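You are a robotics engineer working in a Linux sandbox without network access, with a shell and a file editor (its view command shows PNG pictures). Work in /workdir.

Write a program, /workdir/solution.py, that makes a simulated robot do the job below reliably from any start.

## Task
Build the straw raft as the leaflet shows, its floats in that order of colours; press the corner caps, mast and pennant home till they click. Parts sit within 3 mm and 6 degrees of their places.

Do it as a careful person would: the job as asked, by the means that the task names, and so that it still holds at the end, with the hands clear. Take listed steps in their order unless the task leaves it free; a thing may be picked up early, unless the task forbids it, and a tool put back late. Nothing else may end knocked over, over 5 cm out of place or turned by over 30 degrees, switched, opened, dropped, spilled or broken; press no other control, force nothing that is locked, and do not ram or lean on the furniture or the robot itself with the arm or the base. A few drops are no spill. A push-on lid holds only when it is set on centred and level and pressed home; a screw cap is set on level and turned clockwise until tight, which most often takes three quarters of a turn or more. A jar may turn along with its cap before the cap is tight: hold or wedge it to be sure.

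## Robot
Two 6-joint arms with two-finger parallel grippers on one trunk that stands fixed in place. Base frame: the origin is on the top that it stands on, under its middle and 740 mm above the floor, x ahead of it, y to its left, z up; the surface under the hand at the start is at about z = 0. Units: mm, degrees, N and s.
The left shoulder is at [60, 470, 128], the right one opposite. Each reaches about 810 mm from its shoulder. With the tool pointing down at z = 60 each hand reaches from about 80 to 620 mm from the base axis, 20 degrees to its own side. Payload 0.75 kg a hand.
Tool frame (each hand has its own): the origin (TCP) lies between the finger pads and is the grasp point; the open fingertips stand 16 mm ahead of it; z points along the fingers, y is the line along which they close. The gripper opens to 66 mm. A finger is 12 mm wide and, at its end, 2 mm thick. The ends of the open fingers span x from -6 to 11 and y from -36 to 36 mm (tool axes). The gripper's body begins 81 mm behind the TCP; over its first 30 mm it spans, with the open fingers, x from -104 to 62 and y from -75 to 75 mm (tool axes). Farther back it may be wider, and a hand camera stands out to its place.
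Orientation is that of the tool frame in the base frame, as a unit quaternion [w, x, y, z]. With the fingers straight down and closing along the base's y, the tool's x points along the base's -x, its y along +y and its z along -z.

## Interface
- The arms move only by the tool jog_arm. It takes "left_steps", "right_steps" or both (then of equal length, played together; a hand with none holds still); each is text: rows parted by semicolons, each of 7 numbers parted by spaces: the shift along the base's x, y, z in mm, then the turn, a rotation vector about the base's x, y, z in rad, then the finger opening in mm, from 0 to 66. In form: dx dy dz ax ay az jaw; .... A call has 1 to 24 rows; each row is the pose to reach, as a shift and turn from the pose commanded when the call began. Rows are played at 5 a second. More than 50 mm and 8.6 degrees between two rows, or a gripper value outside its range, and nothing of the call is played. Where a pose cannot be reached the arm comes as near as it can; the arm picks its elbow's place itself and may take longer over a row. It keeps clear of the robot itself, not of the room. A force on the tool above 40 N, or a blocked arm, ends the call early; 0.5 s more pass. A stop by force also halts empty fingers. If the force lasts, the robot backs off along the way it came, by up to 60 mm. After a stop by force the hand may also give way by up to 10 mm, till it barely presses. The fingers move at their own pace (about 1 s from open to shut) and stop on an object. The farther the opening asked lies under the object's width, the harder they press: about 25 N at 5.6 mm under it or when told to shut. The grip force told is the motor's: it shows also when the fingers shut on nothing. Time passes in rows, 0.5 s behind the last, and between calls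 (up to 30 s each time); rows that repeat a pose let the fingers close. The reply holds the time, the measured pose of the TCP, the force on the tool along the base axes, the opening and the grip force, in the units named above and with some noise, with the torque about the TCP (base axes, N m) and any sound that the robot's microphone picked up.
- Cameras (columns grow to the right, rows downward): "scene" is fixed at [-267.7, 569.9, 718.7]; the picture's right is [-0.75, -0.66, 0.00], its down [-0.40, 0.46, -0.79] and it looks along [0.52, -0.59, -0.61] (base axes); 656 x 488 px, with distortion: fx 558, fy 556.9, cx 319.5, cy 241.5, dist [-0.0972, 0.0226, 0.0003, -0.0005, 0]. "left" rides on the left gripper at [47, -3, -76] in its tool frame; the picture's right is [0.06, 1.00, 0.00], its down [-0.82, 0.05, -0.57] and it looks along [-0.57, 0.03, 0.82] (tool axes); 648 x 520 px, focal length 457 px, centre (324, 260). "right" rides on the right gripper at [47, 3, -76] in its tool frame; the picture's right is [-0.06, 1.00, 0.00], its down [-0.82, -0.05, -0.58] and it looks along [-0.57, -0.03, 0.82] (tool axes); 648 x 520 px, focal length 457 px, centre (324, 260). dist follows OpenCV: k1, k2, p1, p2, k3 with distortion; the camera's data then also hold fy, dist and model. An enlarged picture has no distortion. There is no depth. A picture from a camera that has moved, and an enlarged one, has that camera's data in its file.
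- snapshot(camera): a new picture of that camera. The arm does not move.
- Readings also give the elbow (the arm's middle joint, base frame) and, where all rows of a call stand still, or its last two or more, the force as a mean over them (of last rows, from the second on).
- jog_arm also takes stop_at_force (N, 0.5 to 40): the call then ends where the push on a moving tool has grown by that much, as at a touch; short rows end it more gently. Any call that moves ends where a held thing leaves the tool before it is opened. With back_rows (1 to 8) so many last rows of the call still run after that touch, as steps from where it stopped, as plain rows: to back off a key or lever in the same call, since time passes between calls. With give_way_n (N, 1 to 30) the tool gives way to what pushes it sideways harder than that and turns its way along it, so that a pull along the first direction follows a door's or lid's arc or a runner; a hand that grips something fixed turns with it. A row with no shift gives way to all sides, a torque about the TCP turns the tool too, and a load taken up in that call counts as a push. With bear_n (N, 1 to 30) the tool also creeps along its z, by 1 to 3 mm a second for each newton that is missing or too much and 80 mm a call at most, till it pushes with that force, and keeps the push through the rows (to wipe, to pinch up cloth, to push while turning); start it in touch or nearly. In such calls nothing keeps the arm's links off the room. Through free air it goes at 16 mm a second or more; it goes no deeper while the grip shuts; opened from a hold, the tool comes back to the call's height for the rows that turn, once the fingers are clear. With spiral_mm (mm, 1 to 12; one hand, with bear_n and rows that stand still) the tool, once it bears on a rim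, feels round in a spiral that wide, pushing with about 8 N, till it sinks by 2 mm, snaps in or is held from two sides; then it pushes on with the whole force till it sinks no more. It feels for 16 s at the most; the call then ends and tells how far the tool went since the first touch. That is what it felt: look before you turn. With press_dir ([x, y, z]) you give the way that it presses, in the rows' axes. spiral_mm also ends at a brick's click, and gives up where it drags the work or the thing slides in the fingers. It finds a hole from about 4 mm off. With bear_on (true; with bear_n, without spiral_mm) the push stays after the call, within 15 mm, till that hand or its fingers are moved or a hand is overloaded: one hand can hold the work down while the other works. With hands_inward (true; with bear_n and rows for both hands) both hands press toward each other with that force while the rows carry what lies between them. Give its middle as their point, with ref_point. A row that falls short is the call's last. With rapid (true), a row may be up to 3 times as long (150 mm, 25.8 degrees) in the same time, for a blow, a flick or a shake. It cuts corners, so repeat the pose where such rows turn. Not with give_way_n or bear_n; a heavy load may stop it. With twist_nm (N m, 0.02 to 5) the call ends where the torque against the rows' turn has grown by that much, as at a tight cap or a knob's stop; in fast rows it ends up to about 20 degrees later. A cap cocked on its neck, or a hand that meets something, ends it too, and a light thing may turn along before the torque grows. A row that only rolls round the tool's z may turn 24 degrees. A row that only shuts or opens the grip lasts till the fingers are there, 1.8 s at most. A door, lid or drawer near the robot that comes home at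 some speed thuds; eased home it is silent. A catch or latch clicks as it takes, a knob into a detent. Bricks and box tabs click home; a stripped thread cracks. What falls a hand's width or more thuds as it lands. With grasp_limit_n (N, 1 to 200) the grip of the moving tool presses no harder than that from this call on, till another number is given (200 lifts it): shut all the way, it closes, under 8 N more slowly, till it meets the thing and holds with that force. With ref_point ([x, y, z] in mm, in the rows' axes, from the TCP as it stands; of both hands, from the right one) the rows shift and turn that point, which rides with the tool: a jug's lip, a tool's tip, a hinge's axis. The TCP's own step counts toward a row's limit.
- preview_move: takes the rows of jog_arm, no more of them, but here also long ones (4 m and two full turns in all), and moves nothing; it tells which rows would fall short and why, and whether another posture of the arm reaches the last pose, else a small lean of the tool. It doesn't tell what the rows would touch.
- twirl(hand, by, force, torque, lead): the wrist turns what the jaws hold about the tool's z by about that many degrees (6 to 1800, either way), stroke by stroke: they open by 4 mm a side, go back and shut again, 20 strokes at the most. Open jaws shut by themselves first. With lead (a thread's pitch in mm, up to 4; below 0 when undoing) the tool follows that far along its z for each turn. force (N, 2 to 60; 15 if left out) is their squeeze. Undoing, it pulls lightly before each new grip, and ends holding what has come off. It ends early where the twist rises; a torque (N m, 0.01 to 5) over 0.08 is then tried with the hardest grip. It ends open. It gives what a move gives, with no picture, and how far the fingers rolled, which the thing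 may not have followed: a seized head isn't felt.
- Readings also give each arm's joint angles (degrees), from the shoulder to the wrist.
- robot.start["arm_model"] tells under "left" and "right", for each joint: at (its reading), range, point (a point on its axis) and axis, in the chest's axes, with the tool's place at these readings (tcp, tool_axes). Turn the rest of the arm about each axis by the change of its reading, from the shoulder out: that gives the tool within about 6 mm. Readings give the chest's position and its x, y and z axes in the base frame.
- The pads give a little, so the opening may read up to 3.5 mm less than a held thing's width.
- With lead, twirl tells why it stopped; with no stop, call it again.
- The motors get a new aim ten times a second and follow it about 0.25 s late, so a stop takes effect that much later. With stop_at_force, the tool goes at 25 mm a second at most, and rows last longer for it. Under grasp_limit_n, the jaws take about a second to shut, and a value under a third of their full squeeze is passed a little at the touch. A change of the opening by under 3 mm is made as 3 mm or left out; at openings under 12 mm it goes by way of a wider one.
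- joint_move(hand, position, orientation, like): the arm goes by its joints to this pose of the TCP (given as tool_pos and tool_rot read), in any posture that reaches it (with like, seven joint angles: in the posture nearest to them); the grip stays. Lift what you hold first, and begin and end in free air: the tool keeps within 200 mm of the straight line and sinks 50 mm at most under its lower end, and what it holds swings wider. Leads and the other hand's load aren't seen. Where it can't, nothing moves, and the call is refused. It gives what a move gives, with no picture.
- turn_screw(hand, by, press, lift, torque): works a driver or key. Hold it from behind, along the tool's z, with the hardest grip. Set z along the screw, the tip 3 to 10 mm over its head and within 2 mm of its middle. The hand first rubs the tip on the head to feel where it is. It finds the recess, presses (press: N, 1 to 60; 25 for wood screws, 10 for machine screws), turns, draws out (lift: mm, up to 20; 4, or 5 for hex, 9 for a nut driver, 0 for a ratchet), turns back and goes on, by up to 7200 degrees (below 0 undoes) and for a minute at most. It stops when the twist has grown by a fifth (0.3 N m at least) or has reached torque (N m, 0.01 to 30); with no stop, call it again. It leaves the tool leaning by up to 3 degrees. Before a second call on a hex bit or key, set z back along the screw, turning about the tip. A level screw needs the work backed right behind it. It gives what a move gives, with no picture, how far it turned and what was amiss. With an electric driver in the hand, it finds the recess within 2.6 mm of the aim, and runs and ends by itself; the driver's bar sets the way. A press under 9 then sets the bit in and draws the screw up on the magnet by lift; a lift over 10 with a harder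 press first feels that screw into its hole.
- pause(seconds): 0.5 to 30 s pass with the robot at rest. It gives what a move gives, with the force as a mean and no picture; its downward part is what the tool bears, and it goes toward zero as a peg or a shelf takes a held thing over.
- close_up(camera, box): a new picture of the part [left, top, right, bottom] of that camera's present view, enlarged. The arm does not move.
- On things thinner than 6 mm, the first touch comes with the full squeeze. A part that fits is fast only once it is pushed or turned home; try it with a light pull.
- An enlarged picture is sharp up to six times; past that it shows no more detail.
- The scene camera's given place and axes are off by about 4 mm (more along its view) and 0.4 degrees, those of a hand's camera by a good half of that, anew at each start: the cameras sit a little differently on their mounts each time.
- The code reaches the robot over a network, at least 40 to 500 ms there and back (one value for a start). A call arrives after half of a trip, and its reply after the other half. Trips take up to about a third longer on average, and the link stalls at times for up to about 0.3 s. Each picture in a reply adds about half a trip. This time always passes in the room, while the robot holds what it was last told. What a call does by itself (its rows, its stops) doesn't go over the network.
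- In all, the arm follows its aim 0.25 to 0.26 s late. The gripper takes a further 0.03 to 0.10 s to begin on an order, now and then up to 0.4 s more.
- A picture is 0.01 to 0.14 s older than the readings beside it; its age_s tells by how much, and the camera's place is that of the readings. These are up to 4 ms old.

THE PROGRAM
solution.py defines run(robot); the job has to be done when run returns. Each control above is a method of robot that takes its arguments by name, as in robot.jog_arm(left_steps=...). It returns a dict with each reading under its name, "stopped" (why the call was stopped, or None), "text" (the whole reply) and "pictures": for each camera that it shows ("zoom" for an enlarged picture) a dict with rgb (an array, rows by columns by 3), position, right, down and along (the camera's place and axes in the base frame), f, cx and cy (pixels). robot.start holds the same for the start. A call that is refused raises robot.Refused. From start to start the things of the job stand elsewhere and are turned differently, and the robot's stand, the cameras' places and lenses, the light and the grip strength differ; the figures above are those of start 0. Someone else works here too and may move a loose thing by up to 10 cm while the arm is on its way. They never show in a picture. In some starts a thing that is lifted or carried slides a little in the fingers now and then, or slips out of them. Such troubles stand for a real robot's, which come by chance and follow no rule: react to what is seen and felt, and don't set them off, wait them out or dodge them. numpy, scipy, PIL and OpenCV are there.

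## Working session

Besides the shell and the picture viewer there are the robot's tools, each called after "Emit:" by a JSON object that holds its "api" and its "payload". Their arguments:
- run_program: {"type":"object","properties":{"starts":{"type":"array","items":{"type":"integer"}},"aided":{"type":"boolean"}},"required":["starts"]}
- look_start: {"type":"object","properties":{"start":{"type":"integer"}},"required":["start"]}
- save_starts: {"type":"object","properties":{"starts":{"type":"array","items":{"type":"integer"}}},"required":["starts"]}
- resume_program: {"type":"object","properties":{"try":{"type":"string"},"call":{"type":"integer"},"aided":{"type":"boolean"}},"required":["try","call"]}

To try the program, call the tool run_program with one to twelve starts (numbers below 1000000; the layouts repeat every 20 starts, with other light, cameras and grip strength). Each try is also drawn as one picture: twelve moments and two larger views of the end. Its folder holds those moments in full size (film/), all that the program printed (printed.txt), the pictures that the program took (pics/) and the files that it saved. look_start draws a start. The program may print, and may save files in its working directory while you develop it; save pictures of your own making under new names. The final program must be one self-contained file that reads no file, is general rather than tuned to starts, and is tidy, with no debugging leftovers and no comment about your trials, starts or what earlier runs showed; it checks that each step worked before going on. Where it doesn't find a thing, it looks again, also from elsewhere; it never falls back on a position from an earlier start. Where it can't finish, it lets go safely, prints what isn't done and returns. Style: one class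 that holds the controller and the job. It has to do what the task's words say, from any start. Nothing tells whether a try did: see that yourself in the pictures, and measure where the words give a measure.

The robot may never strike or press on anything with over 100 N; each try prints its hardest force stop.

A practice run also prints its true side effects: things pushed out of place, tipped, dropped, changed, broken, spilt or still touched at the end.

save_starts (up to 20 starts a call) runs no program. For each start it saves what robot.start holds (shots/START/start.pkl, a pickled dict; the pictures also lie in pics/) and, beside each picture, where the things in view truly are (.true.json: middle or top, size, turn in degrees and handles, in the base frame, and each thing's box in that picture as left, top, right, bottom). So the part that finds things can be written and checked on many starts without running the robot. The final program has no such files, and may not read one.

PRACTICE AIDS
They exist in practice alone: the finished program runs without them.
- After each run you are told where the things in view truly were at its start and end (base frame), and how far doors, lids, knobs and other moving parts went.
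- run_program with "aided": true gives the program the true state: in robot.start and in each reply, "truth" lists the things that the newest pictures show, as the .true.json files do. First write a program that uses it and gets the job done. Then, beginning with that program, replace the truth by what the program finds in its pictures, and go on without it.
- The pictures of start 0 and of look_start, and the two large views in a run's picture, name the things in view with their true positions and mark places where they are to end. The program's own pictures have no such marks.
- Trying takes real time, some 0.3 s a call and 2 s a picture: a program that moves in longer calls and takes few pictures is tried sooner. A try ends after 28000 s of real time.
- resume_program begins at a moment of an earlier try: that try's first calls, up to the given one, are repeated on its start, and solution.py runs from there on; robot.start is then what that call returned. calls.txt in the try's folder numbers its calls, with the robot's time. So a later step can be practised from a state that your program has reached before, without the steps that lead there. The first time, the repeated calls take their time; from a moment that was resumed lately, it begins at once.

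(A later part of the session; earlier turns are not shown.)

```bash
cd /workdir && cat src/e_job.py | sed -n 1,420p
```

```text
# ---------------------------------------------------------------- the controller and the job

WOBBLE = doubt_of(0.25, 0.04)       # what the arm's model leaves unexplained, anew in each posture
TINY = doubt_of(0.02, 0.005)
SHOVED = doubt_of((2, 2, 0.05), (0.03, 0.03, 1))    # how far the raft may slide as a part goes in
HARDEST = 33                        # the force reading at which a press ends
BACK_OFF = 55                       # from a grip to the pose where the hand looks at it
HOVER = 36                          # from where a fit begins up to where the part is measured
TALLEST = 170                       # a hand that searches keeps above this
ASTRAY, ASKEW = 2.4, 3.8            # how far from its seat a part may seem to be
REGRIP = 9                          # the cost of putting a part down on its way
SEARCH_SPOTS = [(-130, -260), (-100, 240), (-230, -60), (30, -260), (-230, 130), (-250, -270), (60, 170),
                (-80, -400), (60, -80), (-250, 290), (80, -380), (-340, -160), (-330, 100), (20, 350)]


class RaftBuilder:
    """The estimate of the scene, the control of both arms, and the job. Troubles are raised as RuntimeError."""

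    def __init__(self, robot):
        self.robot, self.dice = robot, np.random.default_rng(0)
        self.nodes, self.doubt = [], np.zeros((0, 0))
        self.arms = [self.new_arm(name) for name in SHOULDERS]
        names = ["frame", "board", "leaflet"] + [seat.name for seats in STEPS for seat in seats]
        self.things = [self.new_node(name=name, kind=KINDS[name], free=KINDS[name].free, known=False, sure=False,
                                     seat=None, width=0.0, tries=0, clicked=False, pushed=0) for name in names]
        self.frame, self.board, self.leaflet, *self.parts = self.things
        self.fitting = None
        self.note(robot.start)

    # ------------------------------------------------------------ the estimate
    # Each node has a pose in its parent's frame and six rows in one covariance matrix.

    def new_node(self, place=np.eye(4), parent=None, doubt=TINY, free=np.eye(6), **more):
        slot = slice(len(self.doubt), len(self.doubt) + 6)
        self.doubt = block_diag(self.doubt, doubt)
        self.nodes.append(Record(slot=slot, pose=place, parent=parent, rates=np.eye(6), free=free, **more))
        return self.nodes[-1]

    def new_arm(self, name):
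        base = self.new_node(at(*SHOULDERS[name]), None, doubt_of(7, 0.6))
        chain = self.new_node(parent=base, doubt=np.eye(6) * 2.5 ** 2)
        tool = self.new_node(parent=chain, doubt=WOBBLE)
        camera = self.new_node(mount_of(name), tool, doubt_of(2.5, 0.3))
        return Record(name=name, base=base, chain=chain, tool=tool, camera=camera, readings=np.zeros(6),
                      offsets=np.zeros(6), slack=np.zeros(6), jaw=OPEN, held=None, wood=None)

    def note(self, reply):
        """Takes in the readings of a reply."""
        if self.fitting and any(sound in str(reply.get("heard")) for sound in ("snap", "click")):
            self.fitting.clicked = True
        for arm in self.arms:
            w, *xyz = reply[f"{arm.name}_tool_rot"]
            shift = np.subtract(reply[f"{arm.name}_tool_pos"], SHOULDERS[arm.name])
            before, arm.readings = arm.readings, joints_for(pose(Rotation.from_quat([*xyz, w]).as_matrix(), shift))
            arm.width, arm.force = reply[f"{arm.name}_gripper_width"], np.array(reply[f"{arm.name}_force"])
            kept, slot = np.exp(-np.abs(arm.readings - before).max() / 15), arm.tool.slot
            arm.tool.pose = step(kept * unstep(arm.tool.pose))
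            self.doubt[slot] *= kept
            self.doubt[:, slot] *= kept
            self.doubt[slot, slot] += (1 - kept ** 2) * WOBBLE
            self.refresh(arm)
        return reply

    def refresh(self, arm):
        arm.q = arm.readings + arm.offsets
        *joints, arm.chain.pose = links(arm.q)
        arm.chain.rates = np.radians([adjoint(inv(arm.chain.pose) @ joint)[:, 3 + axis]
                                      for joint, axis in zip(joints, JOINT_AXES)]).T

    def where(self, node):
        return np.eye(4) if node is None else self.where(node.parent) @ node.pose

    def rates_of(self, node):
        """How a node's pose in the room changes with each entry of the estimate."""
        if node is None:
            return np.zeros((6, len(self.doubt)))
        rates = adjoint(inv(node.pose)) @ self.rates_of(node.parent)
        rates[:, node.slot] += node.rates
        return rates

    def between(self, origin, node):
        """A node's pose as seen from another, and its rates."""
        T = inv(self.where(origin)) @ self.where(node)
        return T, node.free @ (self.rates_of(node) - adjoint(inv(T)) @ self.rates_of(origin))

    def doubt_between(self, origin, node):
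        rates = self.between(origin, node)[1]
        return rates @ self.doubt @ rates.T + TINY

    def absorb(self, origin, node, T, info):
        """Moves the estimate so that the node lies at T from the origin, and shrinks the doubt by that information."""
        rates = self.between(origin, node)[1]
        spread, seen = self.doubt @ rates.T, self.doubt_between(origin, node)
        for _ in range(2):
            change = spread @ np.linalg.solve(seen, unstep(inv(self.between(origin, node)[0]) @ T))
            for other in self.nodes:
                other.pose = other.pose @ step(change[other.slot])
            for arm in self.arms:
                arm.offsets = arm.offsets + change[arm.chain.slot]
                self.refresh(arm)
        self.doubt -= spread @ np.linalg.solve(np.eye(6) + info @ seen, info) @ spread.T
        self.doubt = (self.doubt + self.doubt.T) / 2

    def put(self, thing, T, doubt, parent=None):
        """Begins a thing's estimate anew."""
        thing.pose, thing.parent, thing.known = T, parent, True
        self.doubt[thing.slot] = self.doubt[:, thing.slot] = 0
        self.loosen(thing, doubt)

    def attach(self, thing, parent):
        """From now on the thing goes where that parent goes."""
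        T, rates = self.between(parent, thing)
        spread = rates @ self.doubt
        self.doubt[thing.slot], self.doubt[:, thing.slot] = spread, spread.T
        self.doubt[thing.slot, thing.slot] = spread @ rates.T
        thing.pose, thing.parent = T, parent

    def loosen(self, thing, doubt):
        self.doubt[thing.slot, thing.slot] += thing.free @ doubt @ thing.free

    def other(self, arm):
        return self.arms[arm is self.arms[0]]

    def holder(self, thing):
        return next((arm for arm in self.arms if arm.held is thing), None)

    # ------------------------------------------------------------ seeing

    def fingers(self, arm, width):
        """The fingers' shapes with their poses in the tool's frame."""
        return [(part, at(0, side * width / 2, 0)) for side, parts in FINGERS.items() for part in parts]

    def limbs(self, arm):
        joints, tool = [arm.base.pose @ joint for joint in links(arm.q)], self.where(arm.tool)
        return [(ARM_BASE, arm.base.pose), (UPPER_ARM, joints[1]), (FOREARM, joints[3]), (PALM, tool),
                *[(part, tool @ T) for part, T in self.fingers(arm, arm.width)]]

    def hiders(self, camera, but=(), arms=None):
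        """All that may stand in a camera's way."""
        shapes = [(t.kind.body, self.where(t), t.name == "cap") for t in self.things if t.known and t not in but]
        shapes += [(part, T, True) for arm in arms or self.arms for part, T in self.limbs(arm)]
        return [(part, inv(camera) @ T, black) for part, T, black in shapes + [(TRUNK, np.eye(4), True)]]

    def view_of(self, arm, picture):
        rgb = cv2.GaussianBlur(picture["rgb"].astype(np.float32), (0, 0), 0.6)
        view = Record(arm=arm, rgb=rgb, size=np.array(rgb.shape[1::-1]), f=picture["f"], zoom=1.0,
                      centre=np.array([picture["cx"], picture["cy"]]) - 0.5, wood=arm.wood)
        if self.board.known:
            camera = self.where(arm.camera)
            spots = carry(inv(camera) @ self.where(self.board), BOARD_SPOTS)
            spots = spots[in_picture(view, spots)]
            spots = spots[~hidden(self.hiders(camera), spots)]
            if len(spots) > 25:
                view.wood = arm.wood = np.median(read(rgb, project(view, spots)), axis=0)
        if view.wood is None:
            view.wood = wood_of(rgb)
        return view

    def look(self, arm):
        return self.view_of(arm, self.robot.snapshot(camera=arm.name)["pictures"][arm.name])

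    def look_closely(self, wide, point, radius):
        """An enlarged picture of the room round a point of the wide one, in the same light."""
        seen = carry(inv(self.where(wide.arm.camera)), point)
        half = wide.size * min(max(radius * wide.f / seen[2] / wide.size[1], 0.1), 0.5)
        middle = np.clip(project(wide, seen), half, wide.size - half)
        left, top, right, bottom = (int(edge) for edge in (*(middle - half), *(middle + half)))
        reply = self.robot.close_up(camera=wide.arm.name, box=[left, top, right, bottom])
        picture = reply["pictures"]["zoom"]
        rgb = cv2.GaussianBlur(picture["rgb"].astype(np.float32), (0, 0), 1.0)
        gain = np.median(rgb, axis=(0, 1)) / np.maximum(np.median(wide.rgb[top:bottom, left:right], axis=(0, 1)), 1)
        return Record(arm=wide.arm, rgb=rgb, size=np.array(rgb.shape[1::-1]), f=picture["f"], wood=wide.wood * gain,
                      centre=np.array([picture["cx"], picture["cy"]]) - 0.5, zoom=picture["f"] / wide.f)

    def track(self, view, thing, doubts=(TINY,), match=None):
        """Measures a thing near its estimate, adding each doubt in turn till it fits.
        True if it is there, False if it should show and doesn't, None if too little of it can show."""
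        camera, verdict = view.arm.camera, None
        hiders = self.hiders(self.where(camera), [thing])
        for doubt in doubts:
            fit = fit_edges(view, thing.kind, self.between(camera, thing)[0],
                            self.doubt_between(camera, thing) + doubt, hiders)
            if fit is None:
                break
            if fit.match > (match or thing.kind.match):
                self.loosen(thing, doubt)
                self.absorb(camera, thing, fit.pose, fit.info * thing.kind.trust)
                return True
            verdict = False
        return verdict

    def swap_ends(self, view, thing):
        """Swaps a thing's ends in the estimate if the picture fits it better so. True if it did."""
        kind, camera = thing.kind, view.arm.camera
        if kind.flip is None:
            return False
        T, hiders = self.between(camera, thing)[0], self.hiders(self.where(camera), [thing])
        fits = [fit_edges(view, kind, T @ turn, doubt_of(0.3, 0.5), hiders) for turn in (np.eye(4), kind.flip)]
        now, swapped = (fit.worth + darker_pit(view, kind, fit.pose, hiders) if fit else 0 for fit in fits)
        if swapped > now + 0.02:
            self.put(thing, thing.pose @ kind.flip, doubt_at(self.doubt_between(None, thing), kind.flip) + doubt_of(1, 1))
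        return swapped > now + 0.02

    def ground(self, thing):
        """A map of what that thing may lie on."""
        if thing is self.frame:
            return np.full(CELLS, BOARD_TOP, np.float32)
        raft = [(t.kind.body, self.where(t)) for t in self.things if t.seat or t is self.frame]
        return relief([(self.board.kind.floor, self.where(self.board))] + raft)

    def find(self, view, thing):
        """Looks in the whole picture for a thing of that kind besides the known ones: its pose, doubt and fit."""
        kind, camera, ground = thing.kind, self.where(view.arm.camera), self.ground(thing)
        hiders = self.hiders(camera, [thing])
        alike = [t.kind.body for t in self.things if t.kind.colour == kind.colour or t is self.leaflet]
        like = likeness(view, view.rgb, kind.colour)
        if kind.colour == "white":
            like *= board_in(view)
        like[silhouette(view, [h for h in hiders if h[2] or any(h[0] is body for body in alike)])] = 0.3
        mask = cv2.morphologyEx((like > 0.5).astype(np.uint8), cv2.MORPH_CLOSE, np.ones((5, 5)))
        _, labels, stats, middles = cv2.connectedComponentsWithStats(mask)
        for label in 1 + np.argsort(-stats[1:, 4])[:12]:
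            ray = camera[:3, :3] @ sight_lines(view, middles[[label]])[0]
            area = stats[label, 4] * (camera[2, 3] / max(-ray[2], 0.05) / view.f) ** 2
            if 0.1 < area / kind.area < 6:
                found = self.explain(view, thing, like, np.argwhere(labels == label)[:, ::-1], ground, hiders)
                if found:
                    return found
        return None

    def explain(self, view, thing, like, blob, ground, hiders):
        """The way of resting that explains a blob of pixels best; None if none does, or if too much is hidden."""
        kind, camera, options = thing.kind, self.where(view.arm.camera), []
        for number, rest in enumerate(kind.rests):
            first, cover = guess_pose(view, kind, rest, camera, like, blob, ground, self.dice)
            middle = at(*carry(first, kind.centre))
            for turn in kind.turns if cover > 0.5 else ():
                T = middle @ about(2, turn) @ inv(middle) @ first
                probes = carry(inv(camera) @ T, kind.probes)
                if np.mean(in_picture(view, probes) & ~hidden([h for h in hiders if h[2]], probes)) < kind.shown:
                    if number == 0:
                        return None
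                    continue
                doubt = doubt_of(12, 3) if thing is self.frame else resting_doubt(kind, T, ground)
                fit = fit_edges(view, kind, inv(camera) @ T, doubt, hiders)
                if fit and fit.match > kind.match + 0.15:
                    worth = fit.worth + 0.5 * explained(view, blob, carry(fit.pose, kind.probes)) + 0.03 * (number == 0)
                    options.append(Record(pose=T, doubt=doubt, fit=fit, worth=worth))
            if options and options[-1].fit.match > 0.85 and view.zoom == 1:
                break
        return max(options, key=lambda option: option.worth, default=None)

    def discover(self, view, thing):
        """Finds a part in the picture and takes it into the estimate. How a cap lies is told from close up."""
        found = self.find(view, thing)
        if found and thing.name == "cap":
            view = self.look_closely(view, carry(found.pose, thing.kind.centre), 22)
            found = self.find(view, thing)
        if not found:
            return False
        self.put(thing, found.pose, found.doubt)
        thing.known = self.refit(view, thing, found.fit.pose)
        if thing.known:
            self.swap_ends(view, thing)
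        thing.sure, thing.eye = False, self.where(view.arm.camera)[:3, 3]
        return thing.known

    def refit(self, view, thing, start):
        """Measures a thing that was found at that pose in the camera's frame."""
        camera = view.arm.camera
        fit = fit_edges(view, thing.kind, self.between(camera, thing)[0], self.doubt_between(camera, thing),
                        self.hiders(self.where(camera), [thing]), start)
        if fit is None or fit.match < thing.kind.match:
            return False
        self.absorb(camera, thing, fit.pose, fit.info)
        return True

    def find_frame(self, view):
        """Finds the frame anywhere in the picture, be it new, or moved, or seen by an arm that is still far off."""
        found, was_known = self.find(view, self.frame), self.frame.known
        if not found:
            return False
        twin = HALF_TURNS[int(found.pose[:3, 0] @ self.frame.pose[:3, 0] < 0)]
        if not was_known:
            self.put(self.frame, found.pose @ twin, doubt_of((30, 30, 0.05), (0.02, 0.02, 5)))
        seen = self.refit(view, self.frame, found.fit.pose @ twin)
        self.frame.known = seen or was_known
        return seen

    def confirm(self, view, thing):
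        """Measures a loose part. It is lost if it doesn't show, and sure once it shows from a second side."""
        middle = carry(self.where(thing), thing.kind.centre)
        second = not thing.sure and angle(self.where(view.arm.camera)[:3, 3] - middle, thing.eye - middle) > thing.kind.aside
        seen = self.track(view, thing, (TINY, doubt_of(3, 4)))
        if seen and second and thing.name == "cap":
            view = self.look_closely(view, middle, 22)
            seen = self.track(view, thing, (doubt_of(0.7, 1),), match=0.7)
        if seen and second:
            thing.sure = not self.swap_ends(view, thing)
        thing.known = seen is not False

    def scan(self, view):
        """Measures all that the picture shows, and finds what is missing."""
        for thing in self.things:
            if thing.known and (thing.seat or thing not in self.parts):
                self.track(view, thing)
            elif thing.known and not self.holder(thing):
                self.confirm(view, thing)
        absent = set()
        for thing in self.parts:
            if not thing.known and thing.name not in absent and not self.discover(view, thing):
                absent.add(thing.name)

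    # ------------------------------------------------------------ moving

    def posture(self, arm, tools):
        return joints_for(inv(arm.base.pose) @ tools @ inv(arm.tool.pose))

    def tools(self, arm, q):
        return arm.base.pose @ links(q)[-1] @ arm.tool.pose

    def jog(self, arm, rows, **options):
        text = "; ".join(" ".join(f"{number:.5f}" for number in (*row, arm.jaw)) for row in rows)
        try:
            reply = self.note(self.robot.jog_arm(**{f"{arm.name}_steps": text}, **options))
        except self.robot.Refused as refusal:
            raise RuntimeError(f"a move was refused: {refusal}") from refusal
        if arm.held and arm.width < arm.held.width - 5:
            lost, arm.held = arm.held, None
            self.attach(lost, None)
            lost.known = False
            raise RuntimeError(f"the {lost.name} slipped out of the {arm.name} hand")
        if reply["stopped"]:
            arm.slack = np.zeros(6)
            raise RuntimeError(f"the {arm.name} arm was stopped: {reply['stopped']}")
        return reply

    def play(self, arm, path, rest=0, pace=40):
        """Moves through these postures. Each joint's command leads it by its friction, the way it is to go."""
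        last, aims = arm.readings, [arm.readings + arm.slack * FRICTION]
        for goal in np.array(path) - arm.offsets:
            change, last = goal - last, goal
            arm.slack = np.where(np.abs(change) > TURNABOUT, np.sign(change),
                                 np.clip(arm.slack + change / FRICTION, -1, 1))
            aim = goal + arm.slack * FRICTION
            strides = np.abs(steps_between(links(np.linspace(aims[-1], aim, 9))[-1]))
            count = 8 * max(np.linalg.norm(strides[:, :3], axis=1).max() / pace,
                            np.linalg.norm(strides[:, 3:], axis=1).max() / np.radians(7.5))
            aims += list(np.linspace(aims[-1], aim, int(count) + 2)[1:])
        poses = links(aims + aims[-1:] * rest)[-1]
        for first in range(0, len(poses) - 1, 22):
            self.jog(arm, np.vstack([steps_between(np.array([poses[first], T])) for T in poses[first + 1:first + 23]]))

    def line(self, arm, start, goal, spacing=20):
        """The postures along a straight way of the tool, after its start."""
        count = int(np.linalg.norm(goal[:3, 3] - start[:3, 3]) / spacing) + 1
        turn = unstep(inv(start) @ goal)[3:]
        return [self.posture(arm, pose(start[:3, :3], start[:3, 3] + part * (goal - start)[:3, 3])
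                             @ step(np.r_[0, 0, 0, part * turn])) for part in np.arange(1, count + 1) / count]

    def shift(self, arm, by, rest=0, spacing=12):
        """Moves the tool straight, as far as the arm reaches."""
        now = self.where(arm.tool)
        path = [q for q in self.line(arm, now, at(*by) @ now, spacing) if q[2] > 22]
        if path:
            self.play(arm, path, rest)

    def set_jaw(self, arm, opening, rows=2, **options):
        arm.jaw = opening
        self.jog(arm, np.zeros((rows, 6)), **options)

    def ease(self, arm, goal, way, short, points, stride=2.5, free=True):
        """Brings the tool along a way to stand that far short of the goal, steering the given points of it by its
        readings. Plain shifts in short steps keep the joints' friction steady, so it turns only if it has to and is
        free to. It ends early where it is held up. Gives how far it is from the goal, along the way and across."""
        lag, start_force = 0.0, arm.force @ way
        left, across, skew = self.offset(arm, goal, way, points)
        for _ in range(40):
            if left < short + 0.8 or lag > 11 or lag > 2 and arm.force @ way - start_force > 12:
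                break
            advance, astray = min(max(stride, 0.4 * (left - short - 10)), 25), np.linalg.norm(across)
            if free and left - short > 6 and (skew > 0.9 or left - short > 12 and (skew > 0.6 or astray > 3)):
                advance = max(advance, 4)
                self.play(arm, [self.posture(arm, at(*way * (left - advance)) @ goal)])
            else:
                advance *= 0.5 if free and astray > 2 else 1
                self.nudge(arm, -way * advance - across * (0.75 if free else 0.4) * min(1, 2.5 / (astray + 0.01)))
            before, (left, across, skew) = left, self.offset(arm, goal, way, points)
            lag = max(lag + advance - max(before - left, 0) * 2, 0)
        return left, np.linalg.norm(across) + skew

    def nudge(self, arm, by):
        """A plain shift of the tool, with a lead for the waist's friction where that turns about."""
        tool, before = self.where(arm.tool), arm.q
        sideways = np.cross(UP, tool[:3, 3] - arm.base.pose[:3, 3])
        wish, waist = by @ unit(sideways), arm.slack[0]
        if abs(wish) < 0.25:
            by = by - wish * unit(sideways)
        else:
            by = by + 0.6 * (np.sign(wish) - waist) * np.radians(FRICTION[0]) * sideways
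            waist = np.sign(wish)
        asked = self.posture(arm, at(*by) @ tool) - before
        self.jog(arm, [np.r_[by, 0, 0, 0]])
        gone = arm.q - before
        arm.slack = np.where(np.abs(gone) > 0.2, np.sign(gone), np.clip(arm.slack + asked / FRICTION, -1, 1))
        arm.slack[0] = np.sign(gone[0]) if abs(gone[0]) > 0.2 else waist

    def offset(self, arm, goal, way, points):
        """How far these points of the tool are from their goal along the way, their shift across it, and their skew."""
        tool = self.where(arm.tool)
        off = carry(tool, points) - carry(goal, points)
        across = off - np.outer(off @ way, way)
        lean = max(angle(tool[:3, axis], goal[:3, axis]) for axis in range(3))
        return off.mean(0) @ way, across.mean(0), max(np.linalg.norm(across - across.mean(0), axis=1).max(), lean - 0.7)

    def heights(self, but=None):
        """A map of all that stands in the room, but for what is held."""
        shapes = [(t.kind.body, self.where(t)) for t in self.things if t.known and t is not but and not self.holder(t)]
        return relief(shapes + [(TRUNK, np.eye(4))] + [(ARM_BASE, arm.base.pose) for arm in self.arms])
```

```bash
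cd /workdir && cat src/e_job.py | sed -n 420,740p
```

```text
    def hand_points(self, arm):
        load = [carry(arm.held.pose, arm.held.kind.cloud)] if arm.held else []
        return np.vstack([paired(np.vstack([FINGER_POINTS[::4], ROOT_POINTS]), arm.held.width if arm.held else OPEN),
                          PALM_POINTS, *load])

    def arm_points(self, arm, q):
        """A few points all over an arm in that posture, with what it holds."""
        joints, (finger, palm, upper, fore) = arm.base.pose @ np.array(links(q)), COARSE_POINTS
        load = [carry(arm.held.pose, arm.held.kind.cloud[::6])] if arm.held else []
        hand = np.vstack([paired(finger, arm.width), paired(ROOT_POINTS[::6], arm.width), palm, *load])
        return np.vstack([carry(joints[-1], hand), carry(joints[1], upper), carry(joints[3], fore)])

    def gap(self, arm, q, others):
        return cdist(self.arm_points(arm, q), others).min()

    def route(self, arm, goal, floor=0, margin=14):
        """Postures that lead to the goal clear of everything: straight up, across, and straight down."""
        top, hand = np.maximum(widened(self.heights(), margin), floor), self.hand_points(arm)
        others = self.arm_points(self.other(arm), self.other(arm).q)
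        least = min(30, self.gap(arm, arm.q, others) - 2)

        def apart(postures):
            return all(within(q, 6) and self.gap(arm, q, others) > least for q in postures)

        def free(a, b):
            postures = np.linspace(a, b, int(np.abs(b - a).max() / 1.5) + 2)
            return headroom(top, carry(self.tools(arm, postures), hand)).min() > 12 and apart(postures[1::2])

        def ways_up(q):
            tool = self.tools(arm, q)
            straight = [[q] + (self.line(arm, tool, at(0, 0, rise) @ tool, 30) if rise else [])
                        for rise in (0, 15, 30, 50, 80, 120, 170, 230)]
            swung = [[q] + [q - (0, 2 * n + 2, 0, 0, -n - 1, 0) for n in range(count)] for count in (3, 5, 8, 12)]
            straight, swung = ([way for way in ways if apart(way[1:]) and free(way[-1], way[-1])]
                               for ways in (straight, swung))
            return straight + (swung if len(straight) < 3 else [])

        pairs = sorted(product(ways_up(arm.q), ways_up(goal)), key=lambda pair: len(pair[0]) + len(pair[1]))
        if not apart([goal]):
            return None
        for attempt in range(len(pairs) + 150 if pairs else 0):
            up, down = pairs[attempt % len(pairs)]
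            corners = [up[-1], down[-1]]
            if attempt >= len(pairs):
                spread = np.array([25, 20, 20, 20, 25, 30]) * (0.3 + attempt / 120)
                corners.insert(1, self.dice.normal((up[-1] + down[-1]) / 2 - (0, 0.6 * spread[1], 0, 0, 0, 0), spread))
            if all(free(a, b) for a, b in zip(corners, corners[1:])):
                return up[1:] + corners[len(up) == 1:] + down[::-1][len(down) == 1:]
        return self.route(arm, goal, floor, margin - 6) if margin > 6 else None

    def travel(self, arm, tool, floor=0):
        """Takes the tool to that pose, first clearing the other arm away if it has to."""
        goal = self.posture(arm, tool)
        if not np.isfinite(strain(goal)):
            raise RuntimeError(f"the {arm.name} arm does not reach the place")
        path = self.route(arm, goal, floor)
        if path is None:
            self.park(self.other(arm))
            path = self.route(arm, goal, floor)
        if path is None:
            raise RuntimeError(f"the {arm.name} arm has no free way")
        self.follow(arm, path)

    def follow(self, arm, path):
        arm.jaw = arm.jaw if arm.held else OPEN
        self.play(arm, path, rest=2)

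    def park(self, arm, floor=0):
        side = np.sign(SHOULDERS[arm.name][1])
        for place in ((230, 400 * side, 250), (300, 330 * side, 260)):
            path = self.route(arm, self.posture(arm, at(*place) @ about(2, -50 * side) @ about(1, 165)), floor)
            if path:
                return self.follow(arm, path)
        raise RuntimeError(f"the {arm.name} arm cannot get out of the way")

    def station(self, arm, point, marks, distances, turns=range(-60, 61, 20), floor=0, keep_off=(), but=()):
        """Takes a hand's camera to where it sees these sets of marks best, aimed at the point and clear of the other
        arm's coming postures. False if there is no such place."""
        other, mount = self.other(arm), arm.camera.pose
        towards = heading(point - arm.base.pose[:3, 3])
        aim = mount[:3, 3] + np.outer(distances, mount[:3, :3] @ unit((0, -0.16, 1)))
        tools = np.array([at(*point) @ about(2, towards + turn) @ about(1, 180 - lean) @ at(*-spot)
                          for turn, lean, spot in product(turns, (-12, 3, 18, 33, 48), aim)] + [self.where(arm.tool)])
        postures, top = self.posture(arm, tools), np.maximum(widened(self.heights(), 24), floor)
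        usable = np.isfinite(strain(postures)) & (headroom(top, carry(tools, self.hand_points(arm))) > 16)
        others = np.vstack([self.arm_points(other, q) for q in (other.q, *keep_off)])
        hiders = self.hiders(np.eye(4), but, [other])
        own = [(part, inv(mount) @ T, True) for part, T in self.fingers(arm, OPEN)]
        worth = np.zeros(len(tools))
        for n in np.flatnonzero(usable):
            if self.gap(arm, postures[n], others) > 40:
                back = inv(tools[n] @ mount)
                in_way = own + [(part, back @ T, black) for part, T, black in hiders]
                seen = [carry(back, points) for points in marks]
                shares = [np.mean(in_picture(WIDE, points, 15) & ~hidden(in_way, points)) for points in seen]
                near = carry(back, point)
                steep = 0.6 - 0.4 * unit(point - inv(back)[:3, 3])[2]
                worth[n] = np.prod(shares) * steep / np.linalg.norm(near) ** 0.7 / (1 + 0.08 * strain(postures[n]))
        if worth[-1] > 0.85 * worth.max() and len(turns) > 3 and arm.jaw == OPEN:
            return True
        for n in np.argsort(-worth[:-1])[:4]:
            path = worth[n] > 0 and self.route(arm, postures[n], floor)
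            if path:
                self.follow(arm, path)
                return True
        return False

    def survey(self, arm, spot, distance=390, turns=(-25, 0, 25)):
        """A picture from high above a spot on the table, or None."""
        marks = [carry(at(*spot[:2], 10), np.vstack([spokes(12) * 60, spokes(20) * 130]))]
        everything = self.things
        for last_try in (False, True):
            if self.station(arm, np.r_[spot[:2], 10], marks, (distance, distance + 50), turns, TALLEST, but=everything):
                return self.look(arm)
            if not last_try:
                self.park(self.other(arm), TALLEST)
        return None

    # ------------------------------------------------------------ choosing grips

    def margins(self, thing):
        """Maps of the room without that thing, with ever smaller margins, for the fingers and for the hand's body."""
        top = self.heights(thing)
        return [(widened(top, finger), widened(top, body) + body) for finger, body in ((6, 14), (2, 8), (0, 4))]

    def grip_costs(self, arm, T, twins, grips, openings, rise, maps=None):
        """The cost of each grip (columns) on each twin (rows) of a thing at T: it has to be within reach there,
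        lifted by the rise and backed off, and, if maps are given, clear of everything with the jaws that far open."""
        tools = T @ twins[:, None] @ grips
        lean = np.degrees(np.arccos(np.clip(-tools[..., 2, 2], -1, 1)))
        cost = (lean / 35) ** 2 + (tools[..., 2, 1] / 0.15) ** 2 + np.where(lean > 75, np.inf, 0)
        poses = (tools, at(0, 0, rise) @ tools, tools @ at(0, 0, -BACK_OFF))
        postures = np.array([self.posture(arm, poses) for poses in poses])
        cost = cost + strain(postures).mean(0) + np.where(np.ptp(postures, axis=0).max(-1) > 70, np.inf, 0)
        cost[cost > 30] = np.inf
        if maps:
            reached = np.isfinite(cost)
            tools, openings = tools[reached], np.broadcast_to(openings, cost.shape)[reached]
            near, backed = paired(FINGER_POINTS, openings), tools @ at(0, 0, -BACK_OFF)
            fingers = np.hstack([carry(tools, np.hstack([near, near[:, ::2] - UP * 18, near[:, ::2] - UP * 36])),
                                 carry(backed, paired(FINGER_POINTS[::3], OPEN))])
            body = np.hstack([carry(tools, paired(ROOT_POINTS, openings)), carry(backed, paired(ROOT_POINTS, OPEN)),
                              carry(tools, PALM_POINTS), carry(backed, PALM_POINTS)])
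            clear = [(headroom(fine, fingers) > 0.3) & (headroom(rough, body) > 0) for fine, rough in maps]
            cost[reached] += np.select(clear, (0, 1.5, 14), np.inf)
        return cost

    def taking_costs(self, thing, T, maps=None, knacks=KNACKS[:1]):
        """The cost of taking a thing that lies at T, by arm, knack, twin and grip."""
        kind = thing.kind
        return np.array([[self.grip_costs(arm, T, kind.twins, kind.grips @ knack.skew, kind.widths + knack.gap, 40, maps)
                          + kind.costs + knack.cost for knack in knacks] for arm in self.arms])

    def leaving_costs(self, thing, T, rise, maps=None, as_held=True):
        """The cost of leaving a thing at T, by arm, twin and grip; a held thing has but the one grip."""
        kind, held = thing.kind, as_held and self.holder(thing)
        grips, widths = (inv(thing.pose)[None], thing.width) if held else (kind.grips, kind.widths)
        return np.array([self.grip_costs(arm, at(0, 0, 2) @ T, kind.twins, grips, widths + 8, rise, maps)
                         for arm in self.arms])

    def seating_costs(self, thing, seat, maps=None, as_held=True):
        return self.leaving_costs(thing, self.seat_pose(seat), seat.entry + HOVER, maps, as_held)

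    def best_twin(self, arm, thing, T, rise):
        """Of the like turns of a held thing at T, the one that suits the arm best."""
        clear, reached = (self.leaving_costs(thing, T, rise, maps)[self.arms.index(arm)]
                          for maps in (self.margins(thing), None))
        return thing.kind.twins[np.minimum(clear, reached + 50).argmin()]

    def resting_places(self, thing):
        """Poses at which a thing could be put down on level ground, with room round it."""
        kind, top, places = thing.kind, self.heights(thing), []
        for margin in (26, 12):
            high, low = widened(top, margin), -widened(-top, 8)
            for _ in range(1500):
                T = (at(self.dice.uniform(120, 430), self.dice.uniform(-230, 230), 0)
                     @ about(2, self.dice.uniform(0, 360)) @ kind.rests[self.dice.choice(kind.lays)])
                spots = cells(carry(T, kind.probes))
                level = high[spots].max()
                if level < BOARD_TOP + 1 and level - low[spots].min() < 1:
                    places.append(at(0, 0, level) @ T)
            if len(places) > 60:
                break
        return places[:250]

    def plan(self, thing, seat, direct=True):
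        """The next move of a thing: the arm, the grip (a tool pose in the thing's frame) with its width and knack,
        and where to put it down if it is not to go straight to its seat."""
        kind, maps, holder = thing.kind, self.margins(thing), self.holder(thing)
        give = self.seating_costs(thing, seat, maps).min(1) + (0 if direct else np.inf)
        if holder:
            takes = np.reshape([0 if arm is holder else np.inf for arm in self.arms], (2, 1, 1, 1))
        else:
            takes = self.taking_costs(thing, self.where(thing), maps)
            if (takes.min((1, 2)) + give).min() > REGRIP:
                takes = self.taking_costs(thing, self.where(thing), maps, KNACKS)
        take = takes.min((1, 2))
        best, via = take + give, None
        if best.min() > REGRIP + 3:
            last = self.seating_costs(thing, seat, maps, as_held=False).min(1)

            def by_way_of(place, maps=None):
                again = self.taking_costs(thing, place, maps).min((1, 2)) + last
                return take + self.leaving_costs(thing, place, 40, maps).min(1) + min(again.min(), 60) + REGRIP

            for place in sorted(self.resting_places(thing), key=lambda place: by_way_of(place).min())[:8]:
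                cost = by_way_of(place, maps)
                if cost.min() < best.min():
                    best, via = cost, place
        if not np.isfinite(best.min()):
            thing.known = bool(holder)
            raise RuntimeError(f"no grip takes the {thing.name} to its place")
        side, number = np.unravel_index(best.argmin(), best.shape)
        knack, twin = np.unravel_index(takes[side, ..., number].argmin(), takes.shape[1:3])
        return Record(arm=self.arms[side], grip=kind.twins[twin] @ kind.grips[number], width=kind.widths[number],
                      knack=KNACKS[knack], via=via)

    def choose(self, seats):
        """The loose part for the first of these seats, such that all of them are served best."""
        seats = [seat for seat in seats if seat.name == seats[0].name]
        things = [thing for thing in self.parts if thing.name == seats[0].name and not thing.seat]
        if len(things) == 1:
            return things[0]
        costs = np.zeros((len(seats), len(things)))
        for n, thing in enumerate(things):
            maps = self.margins(thing)
            take = self.taking_costs(thing, self.where(thing), maps).min((1, 2))
            for m, seat in enumerate(seats):
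                give = self.seating_costs(thing, seat).min(1)
                costs[m, n] = min((take + give).min(), min(take.min(), 40) + REGRIP + 6)
        return things[linear_sum_assignment(costs)[1][0]]

    # ------------------------------------------------------------ handling

    def carriers(self, seat):
        return [thing for thing in self.things if thing.name == seat.on and (thing.seat or thing is self.frame)]

    def seat_pose(self, seat):
        poses = np.array([self.where(thing) for thing in self.carriers(seat)])
        up = unit(poses[:, :3, 2].mean(0))
        left = unit(np.cross(up, self.where(self.frame)[:3, 0]))
        return pose(np.c_[np.cross(left, up), left, up], carry(poses, [seat.point]).mean((0, 1))) @ about(2, seat.turn)

    def nearest_twin(self, thing, seat):
        off, twins = inv(self.seat_pose(seat)) @ self.where(thing), thing.kind.twins
        return twins[(twins * off)[:, :3, :3].sum((1, 2)).argmax()]

    def misfit(self, thing, seat):
        """How far a thing is from a seat: the shift in the seat's axes, and the angle."""
        off, twin = inv(self.seat_pose(seat)) @ self.where(thing), self.nearest_twin(thing, seat)
        axes = range(3) if thing.kind.spin is None else [thing.kind.spin]
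        return off[:3, 3], max(angle(off[:3, axis], twin[:3, axis]) for axis in axes)

    def has_begun(self, thing, seat):
        """Whether a part has begun to go into its seat."""
        off = inv(self.seat_pose(seat)) @ self.where(thing)
        return np.hypot(*off[:2, 3]) < 5 and off[2, 3] < seat.entry - 3 and angle(off[:3, 2], UP) < 12

    def approach(self, arm, thing, grip, opening):
        """Looks at a thing from close by and brings the tool to a pose on it. True if it got there."""
        kind = thing.kind
        for _ in range(3):
            planned = self.where(thing)
            self.clear_for(arm, planned @ grip)
            self.travel(arm, planned @ grip @ at(0, 0, -BACK_OFF))
            view = self.look(arm)
            if not self.track(view, thing, (doubt_of(0.8, 0.8), doubt_of(4, 6))):
                thing.known = False
                raise RuntimeError(f"the {thing.name} is no longer where it was")
            if opening and self.swap_ends(view, thing):
                raise RuntimeError(f"the {thing.name} lies the other way round")
            if np.abs(carry(self.where(thing), kind.probes) - carry(planned, kind.probes)).max() < 10:
                break
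        goal, arm.jaw = self.where(thing) @ grip, opening
        left, miss = self.ease(arm, goal, -goal[:3, 2], 0, PAD_POINTS)
        return left < 3.5 and miss < 3.5

    def grasp(self, thing, move):
        arm, skew, opening = move.arm, move.knack.skew, move.width + move.knack.gap
        if self.approach(arm, thing, move.grip @ skew, opening):
            self.set_jaw(arm, 0, 4, grasp_limit_n=thing.kind.squeeze)
        if not -4.5 < arm.width - move.width < 2.5:
            self.let_go(arm, opening)
            self.loosen(thing, doubt_of(3, 4))
            raise RuntimeError(f"the {thing.name} was not gripped")
        arm.held, thing.width, thing.tries = thing, move.width, 0
        self.attach(thing, arm.tool)
        self.loosen(thing, doubt_of(0.4, 1 + angle(skew[:3, 1], (0, 1, 0)) / 3))
        thing.pose = skew @ thing.pose
        thing.pose[1, 3] -= carry(thing.pose, carry(move.grip, PAD))[1]

    def clear_for(self, arm, tool):
        """Parks the other arm if it is near that pose of the tool."""
        other = self.other(arm)
        if self.gap(arm, self.posture(arm, tool), self.arm_points(other, other.q)) < 40:
            self.park(other)

    def let_go(self, arm, opening=None):
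        """Opens the fingers a little and draws the hand back along them."""
        if arm.held:
            self.attach(arm.held, None)
            opening, arm.held = arm.held.width + 8, None
        self.set_jaw(arm, opening)
        self.shift(arm, -BACK_OFF * self.where(arm.tool)[:3, 2], spacing=20)
        self.set_jaw(arm, OPEN, 3)

    def slips(self, thing):
        """Ever greater doubts of how a held thing may have slid or rolled between the pads."""
        roll = doubt_at(doubt_of(0, (0, 0, thing.kind.rolls * (thing.width < 17))), at(*-carry(inv(thing.pose), PAD)))
        return [doubt_at(doubt_of((mm, 0.15, mm), (0.4, degrees, 0.4)), at(*-PAD) @ thing.pose) + roll * mm
                for mm, degrees in ((1, 2), (4, 7), (10, 18))]

    def settlings(self, thing):
        """Ever greater doubts of how a thing may have moved as it was let go."""
        return [doubt_of(mm, (degrees, degrees, degrees + thing.kind.rolls)) for mm, degrees in ((1.2, 1.5), (5, 8))]

    def sight_raft(self, view):
        """Measures the raft by its frame, bars and deck; it may have slid a little, or been moved far."""
        marks = [thing for thing in self.parts if thing.seat and thing.name in ("bar", "deck")] + [self.frame]
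        for mm, degrees in ((0.6, 0.3), (6, 4), (40, 10)):
```

```bash
cd /workdir && cat src/e_job.py | sed -n 740,1030p
```

```text
        for mm, degrees in ((0.6, 0.3), (6, 4), (40, 10)):
            self.loosen(self.frame, doubt_of((mm, mm, 0.05), (0.03, 0.03, degrees)))
            seen = [self.track(view, mark) for mark in marks] if mm < 40 else [self.find_frame(view)]
            if any(seen) or False not in seen or view.arm.held:
                return

    def sight(self, arms, thing, seat, doubts):
        """These hands' pictures of a part and of the raft that it goes on. True if one shows the part."""
        seen = False
        for arm in arms:
            view = self.look(arm)
            self.sight_raft(view)
            for carrier in self.carriers(seat):
                if carrier is not self.frame:
                    self.track(view, carrier, (doubt_of(0.2, 0.15), doubt_of(1.5, 2)))
            seen = self.track(view, thing, [TINY, *doubts[:2]] if seen else doubts) or seen
        return seen

    def watch(self, arm, thing, seat, goal, turns=range(-60, 61, 20)):
        """Takes the other hand to where it sees the part in this one, and the seat."""
        place = self.seat_pose(seat)
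        part = carry(self.where(thing), thing.kind.probes[:50])
        target = np.vstack([carry(self.where(t), t.kind.cloud) for t in self.carriers(seat)])
        target = target[np.argsort(cdist(target, carry(place, thing.kind.probes)).min(1))[:150:3]]
        raft = carry(self.where(self.frame), self.frame.kind.probes[:40])
        coming = [self.posture(arm, goal), self.posture(arm, goal @ at(0, 0, -BACK_OFF))]
        return self.station(self.other(arm), (part.mean(0) + target.mean(0)) / 2, [part, target, raft],
                            (190, 240, 300, 370), turns, keep_off=coming, but=[thing, self.frame, *self.carriers(seat)])

    def insert(self, arm, thing, seat):
        """Brings a held part over its seat, lines it up by the cameras and lowers it in."""
        kind, begun = thing.kind, self.has_begun(thing, seat)
        twin = self.nearest_twin(thing, seat) if begun else self.best_twin(arm, thing, self.seat_pose(seat),
                                                                           seat.entry + HOVER)
        thing.tries += 1

        def goal():
            return self.seat_pose(seat) @ twin @ inv(thing.pose)

        def ease(short, **options):
            return self.ease(arm, goal(), self.seat_pose(seat)[:3, 2], short, carry(thing.pose, kind.mates), **options)

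        if not begun:
            self.clear_for(arm, goal())
            self.travel(arm, at(0, 0, seat.entry + HOVER) @ goal())
        eyes = [self.other(arm), arm] if self.watch(arm, thing, seat, goal()) else [arm]
        if not self.sight(eyes, thing, seat, self.slips(thing)):
            raise RuntimeError(f"the {thing.name} does not show in the {arm.name} hand")
        if not begun:
            ease(seat.entry + 16)
            self.sight(eyes if thing.kind.rolls > 5 else eyes[:1], thing, seat, [doubt / 4 for doubt in self.slips(thing)])
            for last_try in (False, False, True):
                if ease(seat.entry + 3)[1] < 1.4 or last_try:
                    break
                self.shift(arm, UP * 24)
        self.fitting = thing
        left = ease(max(seat.entry - 8, 2), free=False)[0]
        if left < seat.entry - 4:
            left = ease(2, stride=3, free=begun)[0]
        self.loosen(self.frame, SHOVED)
        if seat.click and left < seat.entry - 4:
            self.press(arm, left + 4)
        elif left > 4:
            self.shift(arm, UP * (seat.entry + HOVER - left))
            raise RuntimeError(f"the {thing.name} caught {left:.0f} mm above its seat")
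        self.let_go(arm)
        self.inspect(thing, seat, eyes)

    def press(self, arm, give):
        """Pushes down ever harder till the part clicks or the tool has sunk that far; then eases off. The command
        goes the way that the soft joints would yield, so that the tool does not creep sideways."""
        tool = self.where(arm.tool)
        rates = tool[:3, :3] @ arm.chain.rates[:3]
        way = rates @ (rates[2] / STIFFNESS)
        way, pushed, sunk = np.r_[way / way[2], 0, 0, 0], 0.0, 0.0
        while not self.fitting.clicked and arm.force[2] < HARDEST and pushed < 70 and sunk < give:
            stride = np.clip((HARDEST + 2 - arm.force[2]) / 2.5, 2, 5)
            self.jog(arm, [-stride * way])
            pushed, sunk = pushed + stride, tool[2, 3] - self.where(arm.tool)[2, 3]
        while arm.force[2] > 4.5 and pushed > sunk + 3 and tool[2, 3] - self.where(arm.tool)[2, 3] > sunk - 0.8:
            self.jog(arm, [4 * way])
            pushed -= 4

    def push_home(self, thing, seat):
        """Presses a part that stands loosely in its seat home with the shut fingertips."""
        pushes, maps = at(0, 0, thing.kind.cloud[:, 2].max()) @ PUSHES, self.margins(thing)
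        costs = np.array([self.grip_costs(arm, self.where(thing), SPINS, pushes, 0, 30, maps) for arm in self.arms])
        side, spin, number = np.unravel_index(costs.argmin(), costs.shape)
        arm, self.fitting = self.arms[side], thing
        if self.approach(arm, thing, SPINS[spin] @ pushes[number], 0):
            self.press(arm, seat.entry)
            thing.pushed += 1
        self.loosen(self.frame, SHOVED)
        self.let_go(arm, 0)
        self.inspect(thing, seat, [arm])

    def turn_true(self, thing, seat):
        """Turns a part that sits on the mast to its heading."""
        move = self.plan(thing, seat)
        self.grasp(thing, move)
        if self.sight([move.arm], thing, seat, self.slips(thing)):
            now = self.where(thing)
            turn = heading((inv(now) @ self.seat_pose(seat) @ self.nearest_twin(thing, seat))[:3, 0])
            goals = now @ about(2, np.linspace(0, turn, 2 + int(abs(turn) / 4))[1:]) @ inv(thing.pose)
            self.play(move.arm, self.posture(move.arm, goals), rest=2)
        self.let_go(move.arm)
        self.inspect(thing, seat, [move.arm])

    def inspect(self, thing, seat, arms):
        """Looks at a part that was let go, and counts it as fitted if it is in its seat and has clicked if it must."""
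        self.fitting = None
        seen = self.sight(arms, thing, seat, self.settlings(thing))
        if thing.clicked:
            place = self.seat_pose(seat) @ about(2, heading((inv(self.seat_pose(seat)) @ self.where(thing))[:3, 0]))
            self.put(thing, inv(self.where(self.frame)) @ place, doubt_of(0.4, 1), self.frame)
        elif not seen:
            thing.known = False
            raise RuntimeError(f"the {thing.name} is not where it was let go")
        elif seat.click and thing.pushed < 2:
            raise RuntimeError(f"the {thing.name} has not clicked")
        off, turn = self.misfit(thing, seat)
        if np.linalg.norm(off) > ASTRAY or turn > ASKEW:
            thing.pushed = 0
            raise RuntimeError(f"the {thing.name} sits {np.linalg.norm(off):.1f} mm and {turn:.0f} degrees off")
        thing.seat = seat
        self.attach(thing, self.frame)

    def set_down(self, arm, thing, place):
        place = place @ self.best_twin(arm, thing, place, 40)
        self.clear_for(arm, place @ inv(thing.pose))
        self.travel(arm, at(0, 0, 25) @ place @ inv(thing.pose))
        self.track(self.look(arm), thing, self.slips(thing))
        self.ease(arm, place @ inv(thing.pose), UP, 0.5, PAD_POINTS)
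        self.let_go(arm)
        thing.known = bool(self.track(self.look(arm), thing, self.settlings(thing)))

    # ------------------------------------------------------------ the job

    def calibrate(self):
        """Measures each camera against its fingers, and each arm against the frame."""
        for arm in self.arms:
            view = self.view_of(arm, self.robot.start["pictures"][arm.name])
            kind = kind_of([(joined(*[moved(T, part) for part, T in self.fingers(arm, arm.width)]), "black")])
            fit = fit_edges(view, kind, inv(arm.camera.pose), self.doubt_between(arm.camera, arm.tool), ())
            if fit and fit.match > 0.5:
                self.absorb(arm.camera, arm.tool, fit.pose, fit.info * 0.3)
        for arm in self.arms:
            self.park(self.other(arm), TALLEST)
            side = np.sign(SHOULDERS[arm.name][1])
            for spot in ((330, 50), (250, -100), (250, 150), (400, -50), (400, 150)):
                view = self.survey(arm, self.frame.pose[:2, 3] if self.frame.known else spot,
                                   turns=(self.dice.uniform(10, 35) * side,))
                if view and self.find_frame(view):
                    break
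            else:
                raise RuntimeError("the frame was not found")
            self.loosen(arm.chain, np.eye(6) * 0.3 ** 2)
            if not self.board.known:
                self.put(self.board, np.eye(4), doubt_of((3, 3, 0.05), (0.02, 0.02, 1)), self.frame)
                self.put(self.leaflet, at(160, 0, -BOARD_TOP), doubt_of((12, 20, 1), (0.1, 1, 2.5)), self.frame)
                self.attach(self.board, None)
                self.attach(self.leaflet, None)
            self.scan(view)
            for turn, distance in ((-30, 330), (55, 300)):
                view = self.survey(arm, self.frame.pose[:2, 3], distance, (turn * side,))
                if view:
                    self.track(view, self.frame) or self.find_frame(view)
                    self.scan(view)

    def search(self, wanted):
        """Looks round till these parts are known for sure: where they seem to be or were last, and all over."""
        around = [carry(self.board.pose, (*spot, 0))[:2] for spot in SEARCH_SPOTS] * 2
        tries = [0] * len(wanted)
        for number in range(len(around) + len(wanted)):
            open_ones = [n for n, thing in enumerate(wanted) if not (thing.known and thing.sure)]
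            leads = [n for n in open_ones if tries[n] < 3 and wanted[n].pose[:3, 3].any()]
            if not around or not leads and all(thing.known for thing in wanted):
                break
            if leads:
                lead = min(leads, key=lambda n: tries[n])
                spot, tries[lead] = carry(self.where(wanted[lead]), wanted[lead].kind.centre), tries[lead] + 1
            else:
                spot = around.pop(0)
            first = self.arms[int(spot[1] < self.dice.uniform(-40, 40))]
            turns = self.dice.uniform(-1, 1) * (50 if leads or number > 14 else 15) + np.array([-20, 0, 20])
            for arm in (first, self.other(first)):
                view = not arm.held and self.survey(arm, spot, 340 if leads else 390, turns)
                if view:
                    self.scan(view)
                    break
        if not all(thing.known for thing in wanted):
            raise RuntimeError("not found: " + ", ".join(thing.name for thing in wanted if not thing.known))

    def advance(self, seats):
        """One move of a part towards the first of these seats."""
        seat = seats[0]
        spare = [thing for thing in self.parts if thing.name == seat.name and not thing.seat]
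        holder = next((arm for arm in self.arms if arm.held), None)
        if holder and holder.held.clicked:
            thing = holder.held
            self.let_go(holder)
            return self.inspect(thing, seat, [holder])
        for thing in spare:
            if not holder and (thing.clicked or thing.known and self.has_begun(thing, seat)):
                askew = seat.on == "mast" and self.misfit(thing, seat)[1] > ASKEW
                if askew and (thing.clicked or not seat.click):
                    return self.turn_true(thing, seat)
                if thing.clicked:
                    return self.inspect(thing, seat, [])
                if seat.click and not askew:
                    return self.push_home(thing, seat)
        if not holder:
            self.search(spare)
        thing = holder.held if holder else self.choose(seats)
        move = self.plan(thing, seat, direct=not holder or thing.tries < 3)
        if not holder:
            self.grasp(thing, move)
            self.shift(move.arm, UP * 40)
        if move.via is None:
            self.insert(move.arm, thing, seat)
        else:
            self.set_down(move.arm, thing, move.via)

    def vacant(self, seats):
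        return [seat for seat in seats if not any(thing.seat is seat for thing in self.parts)]

    def review(self):
        """Measures the whole raft from both sides. Gives the parts that are not in their places."""
        marks = [carry(self.where(thing), thing.kind.probes[:30]) for thing in (self.frame, *self.parts[-2:])]
        for thing in self.parts:
            self.loosen(thing, doubt_of(0.3, (0.3, 0.3, 0.3 + thing.kind.rolls)))
        for arm in self.arms:
            if self.station(arm, carry(self.frame.pose, (0, 0, 90)), marks, (330, 380, 430), but=self.things):
                view = self.look(arm)
                self.sight_raft(view)
                for thing in self.parts:
                    self.track(view, thing, (TINY, doubt_of(3, 3)) if thing.kind.size > 20 else (TINY,))
        misfits = [(thing, *self.misfit(thing, thing.seat)) for thing in self.parts]
        return [thing for thing, off, turn in misfits if np.linalg.norm(off) > 3 or turn > ASKEW + 1]

    def fill(self, seats):
        for _ in range(3 * len(seats) + 9):
            if self.vacant(seats):
                try:
                    self.advance(self.vacant(seats))
                except RuntimeError as trouble:
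                    print(f"Trying again: {trouble}.")
        if self.vacant(seats):
            raise RuntimeError(f"the {self.vacant(seats)[0].name} would not go in")

    def build(self):
        self.calibrate()
        self.search(self.parts)
        for _ in range(3):
            for seats in STEPS:
                self.fill(seats)
            astray = self.review()
            on_mast = all(thing.seat.on == "mast" for thing in astray)
            for thing in astray:
                thing.seat = None
            if not astray or not on_mast:
                break

    def clear_away(self, arm):
        """Puts down what a hand still holds, and takes it out of the way."""
        if arm.held and arm.held.clicked:
            self.let_go(arm)
        elif arm.held:
            seat = next(seat for seats in STEPS for seat in seats if seat.name == arm.held.name)
            self.set_down(arm, arm.held, self.plan(arm.held, seat, direct=False).via)
        self.park(arm)

    def run(self):
        try:
            self.build()
        except RuntimeError as trouble:
            print(f"Stopped: {trouble}.")
        for arm in sorted(self.arms, key=lambda arm: not arm.held):
            try:
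                self.clear_away(arm)
            except RuntimeError as trouble:
                print(f"Not cleared away: {trouble}.")
        missing = [seat.name for seats in STEPS for seat in self.vacant(seats)]
        print("Not done: " + ", ".join(missing) + "." if missing else "The raft is built.")

def run(robot):
    RaftBuilder(robot).run()
```

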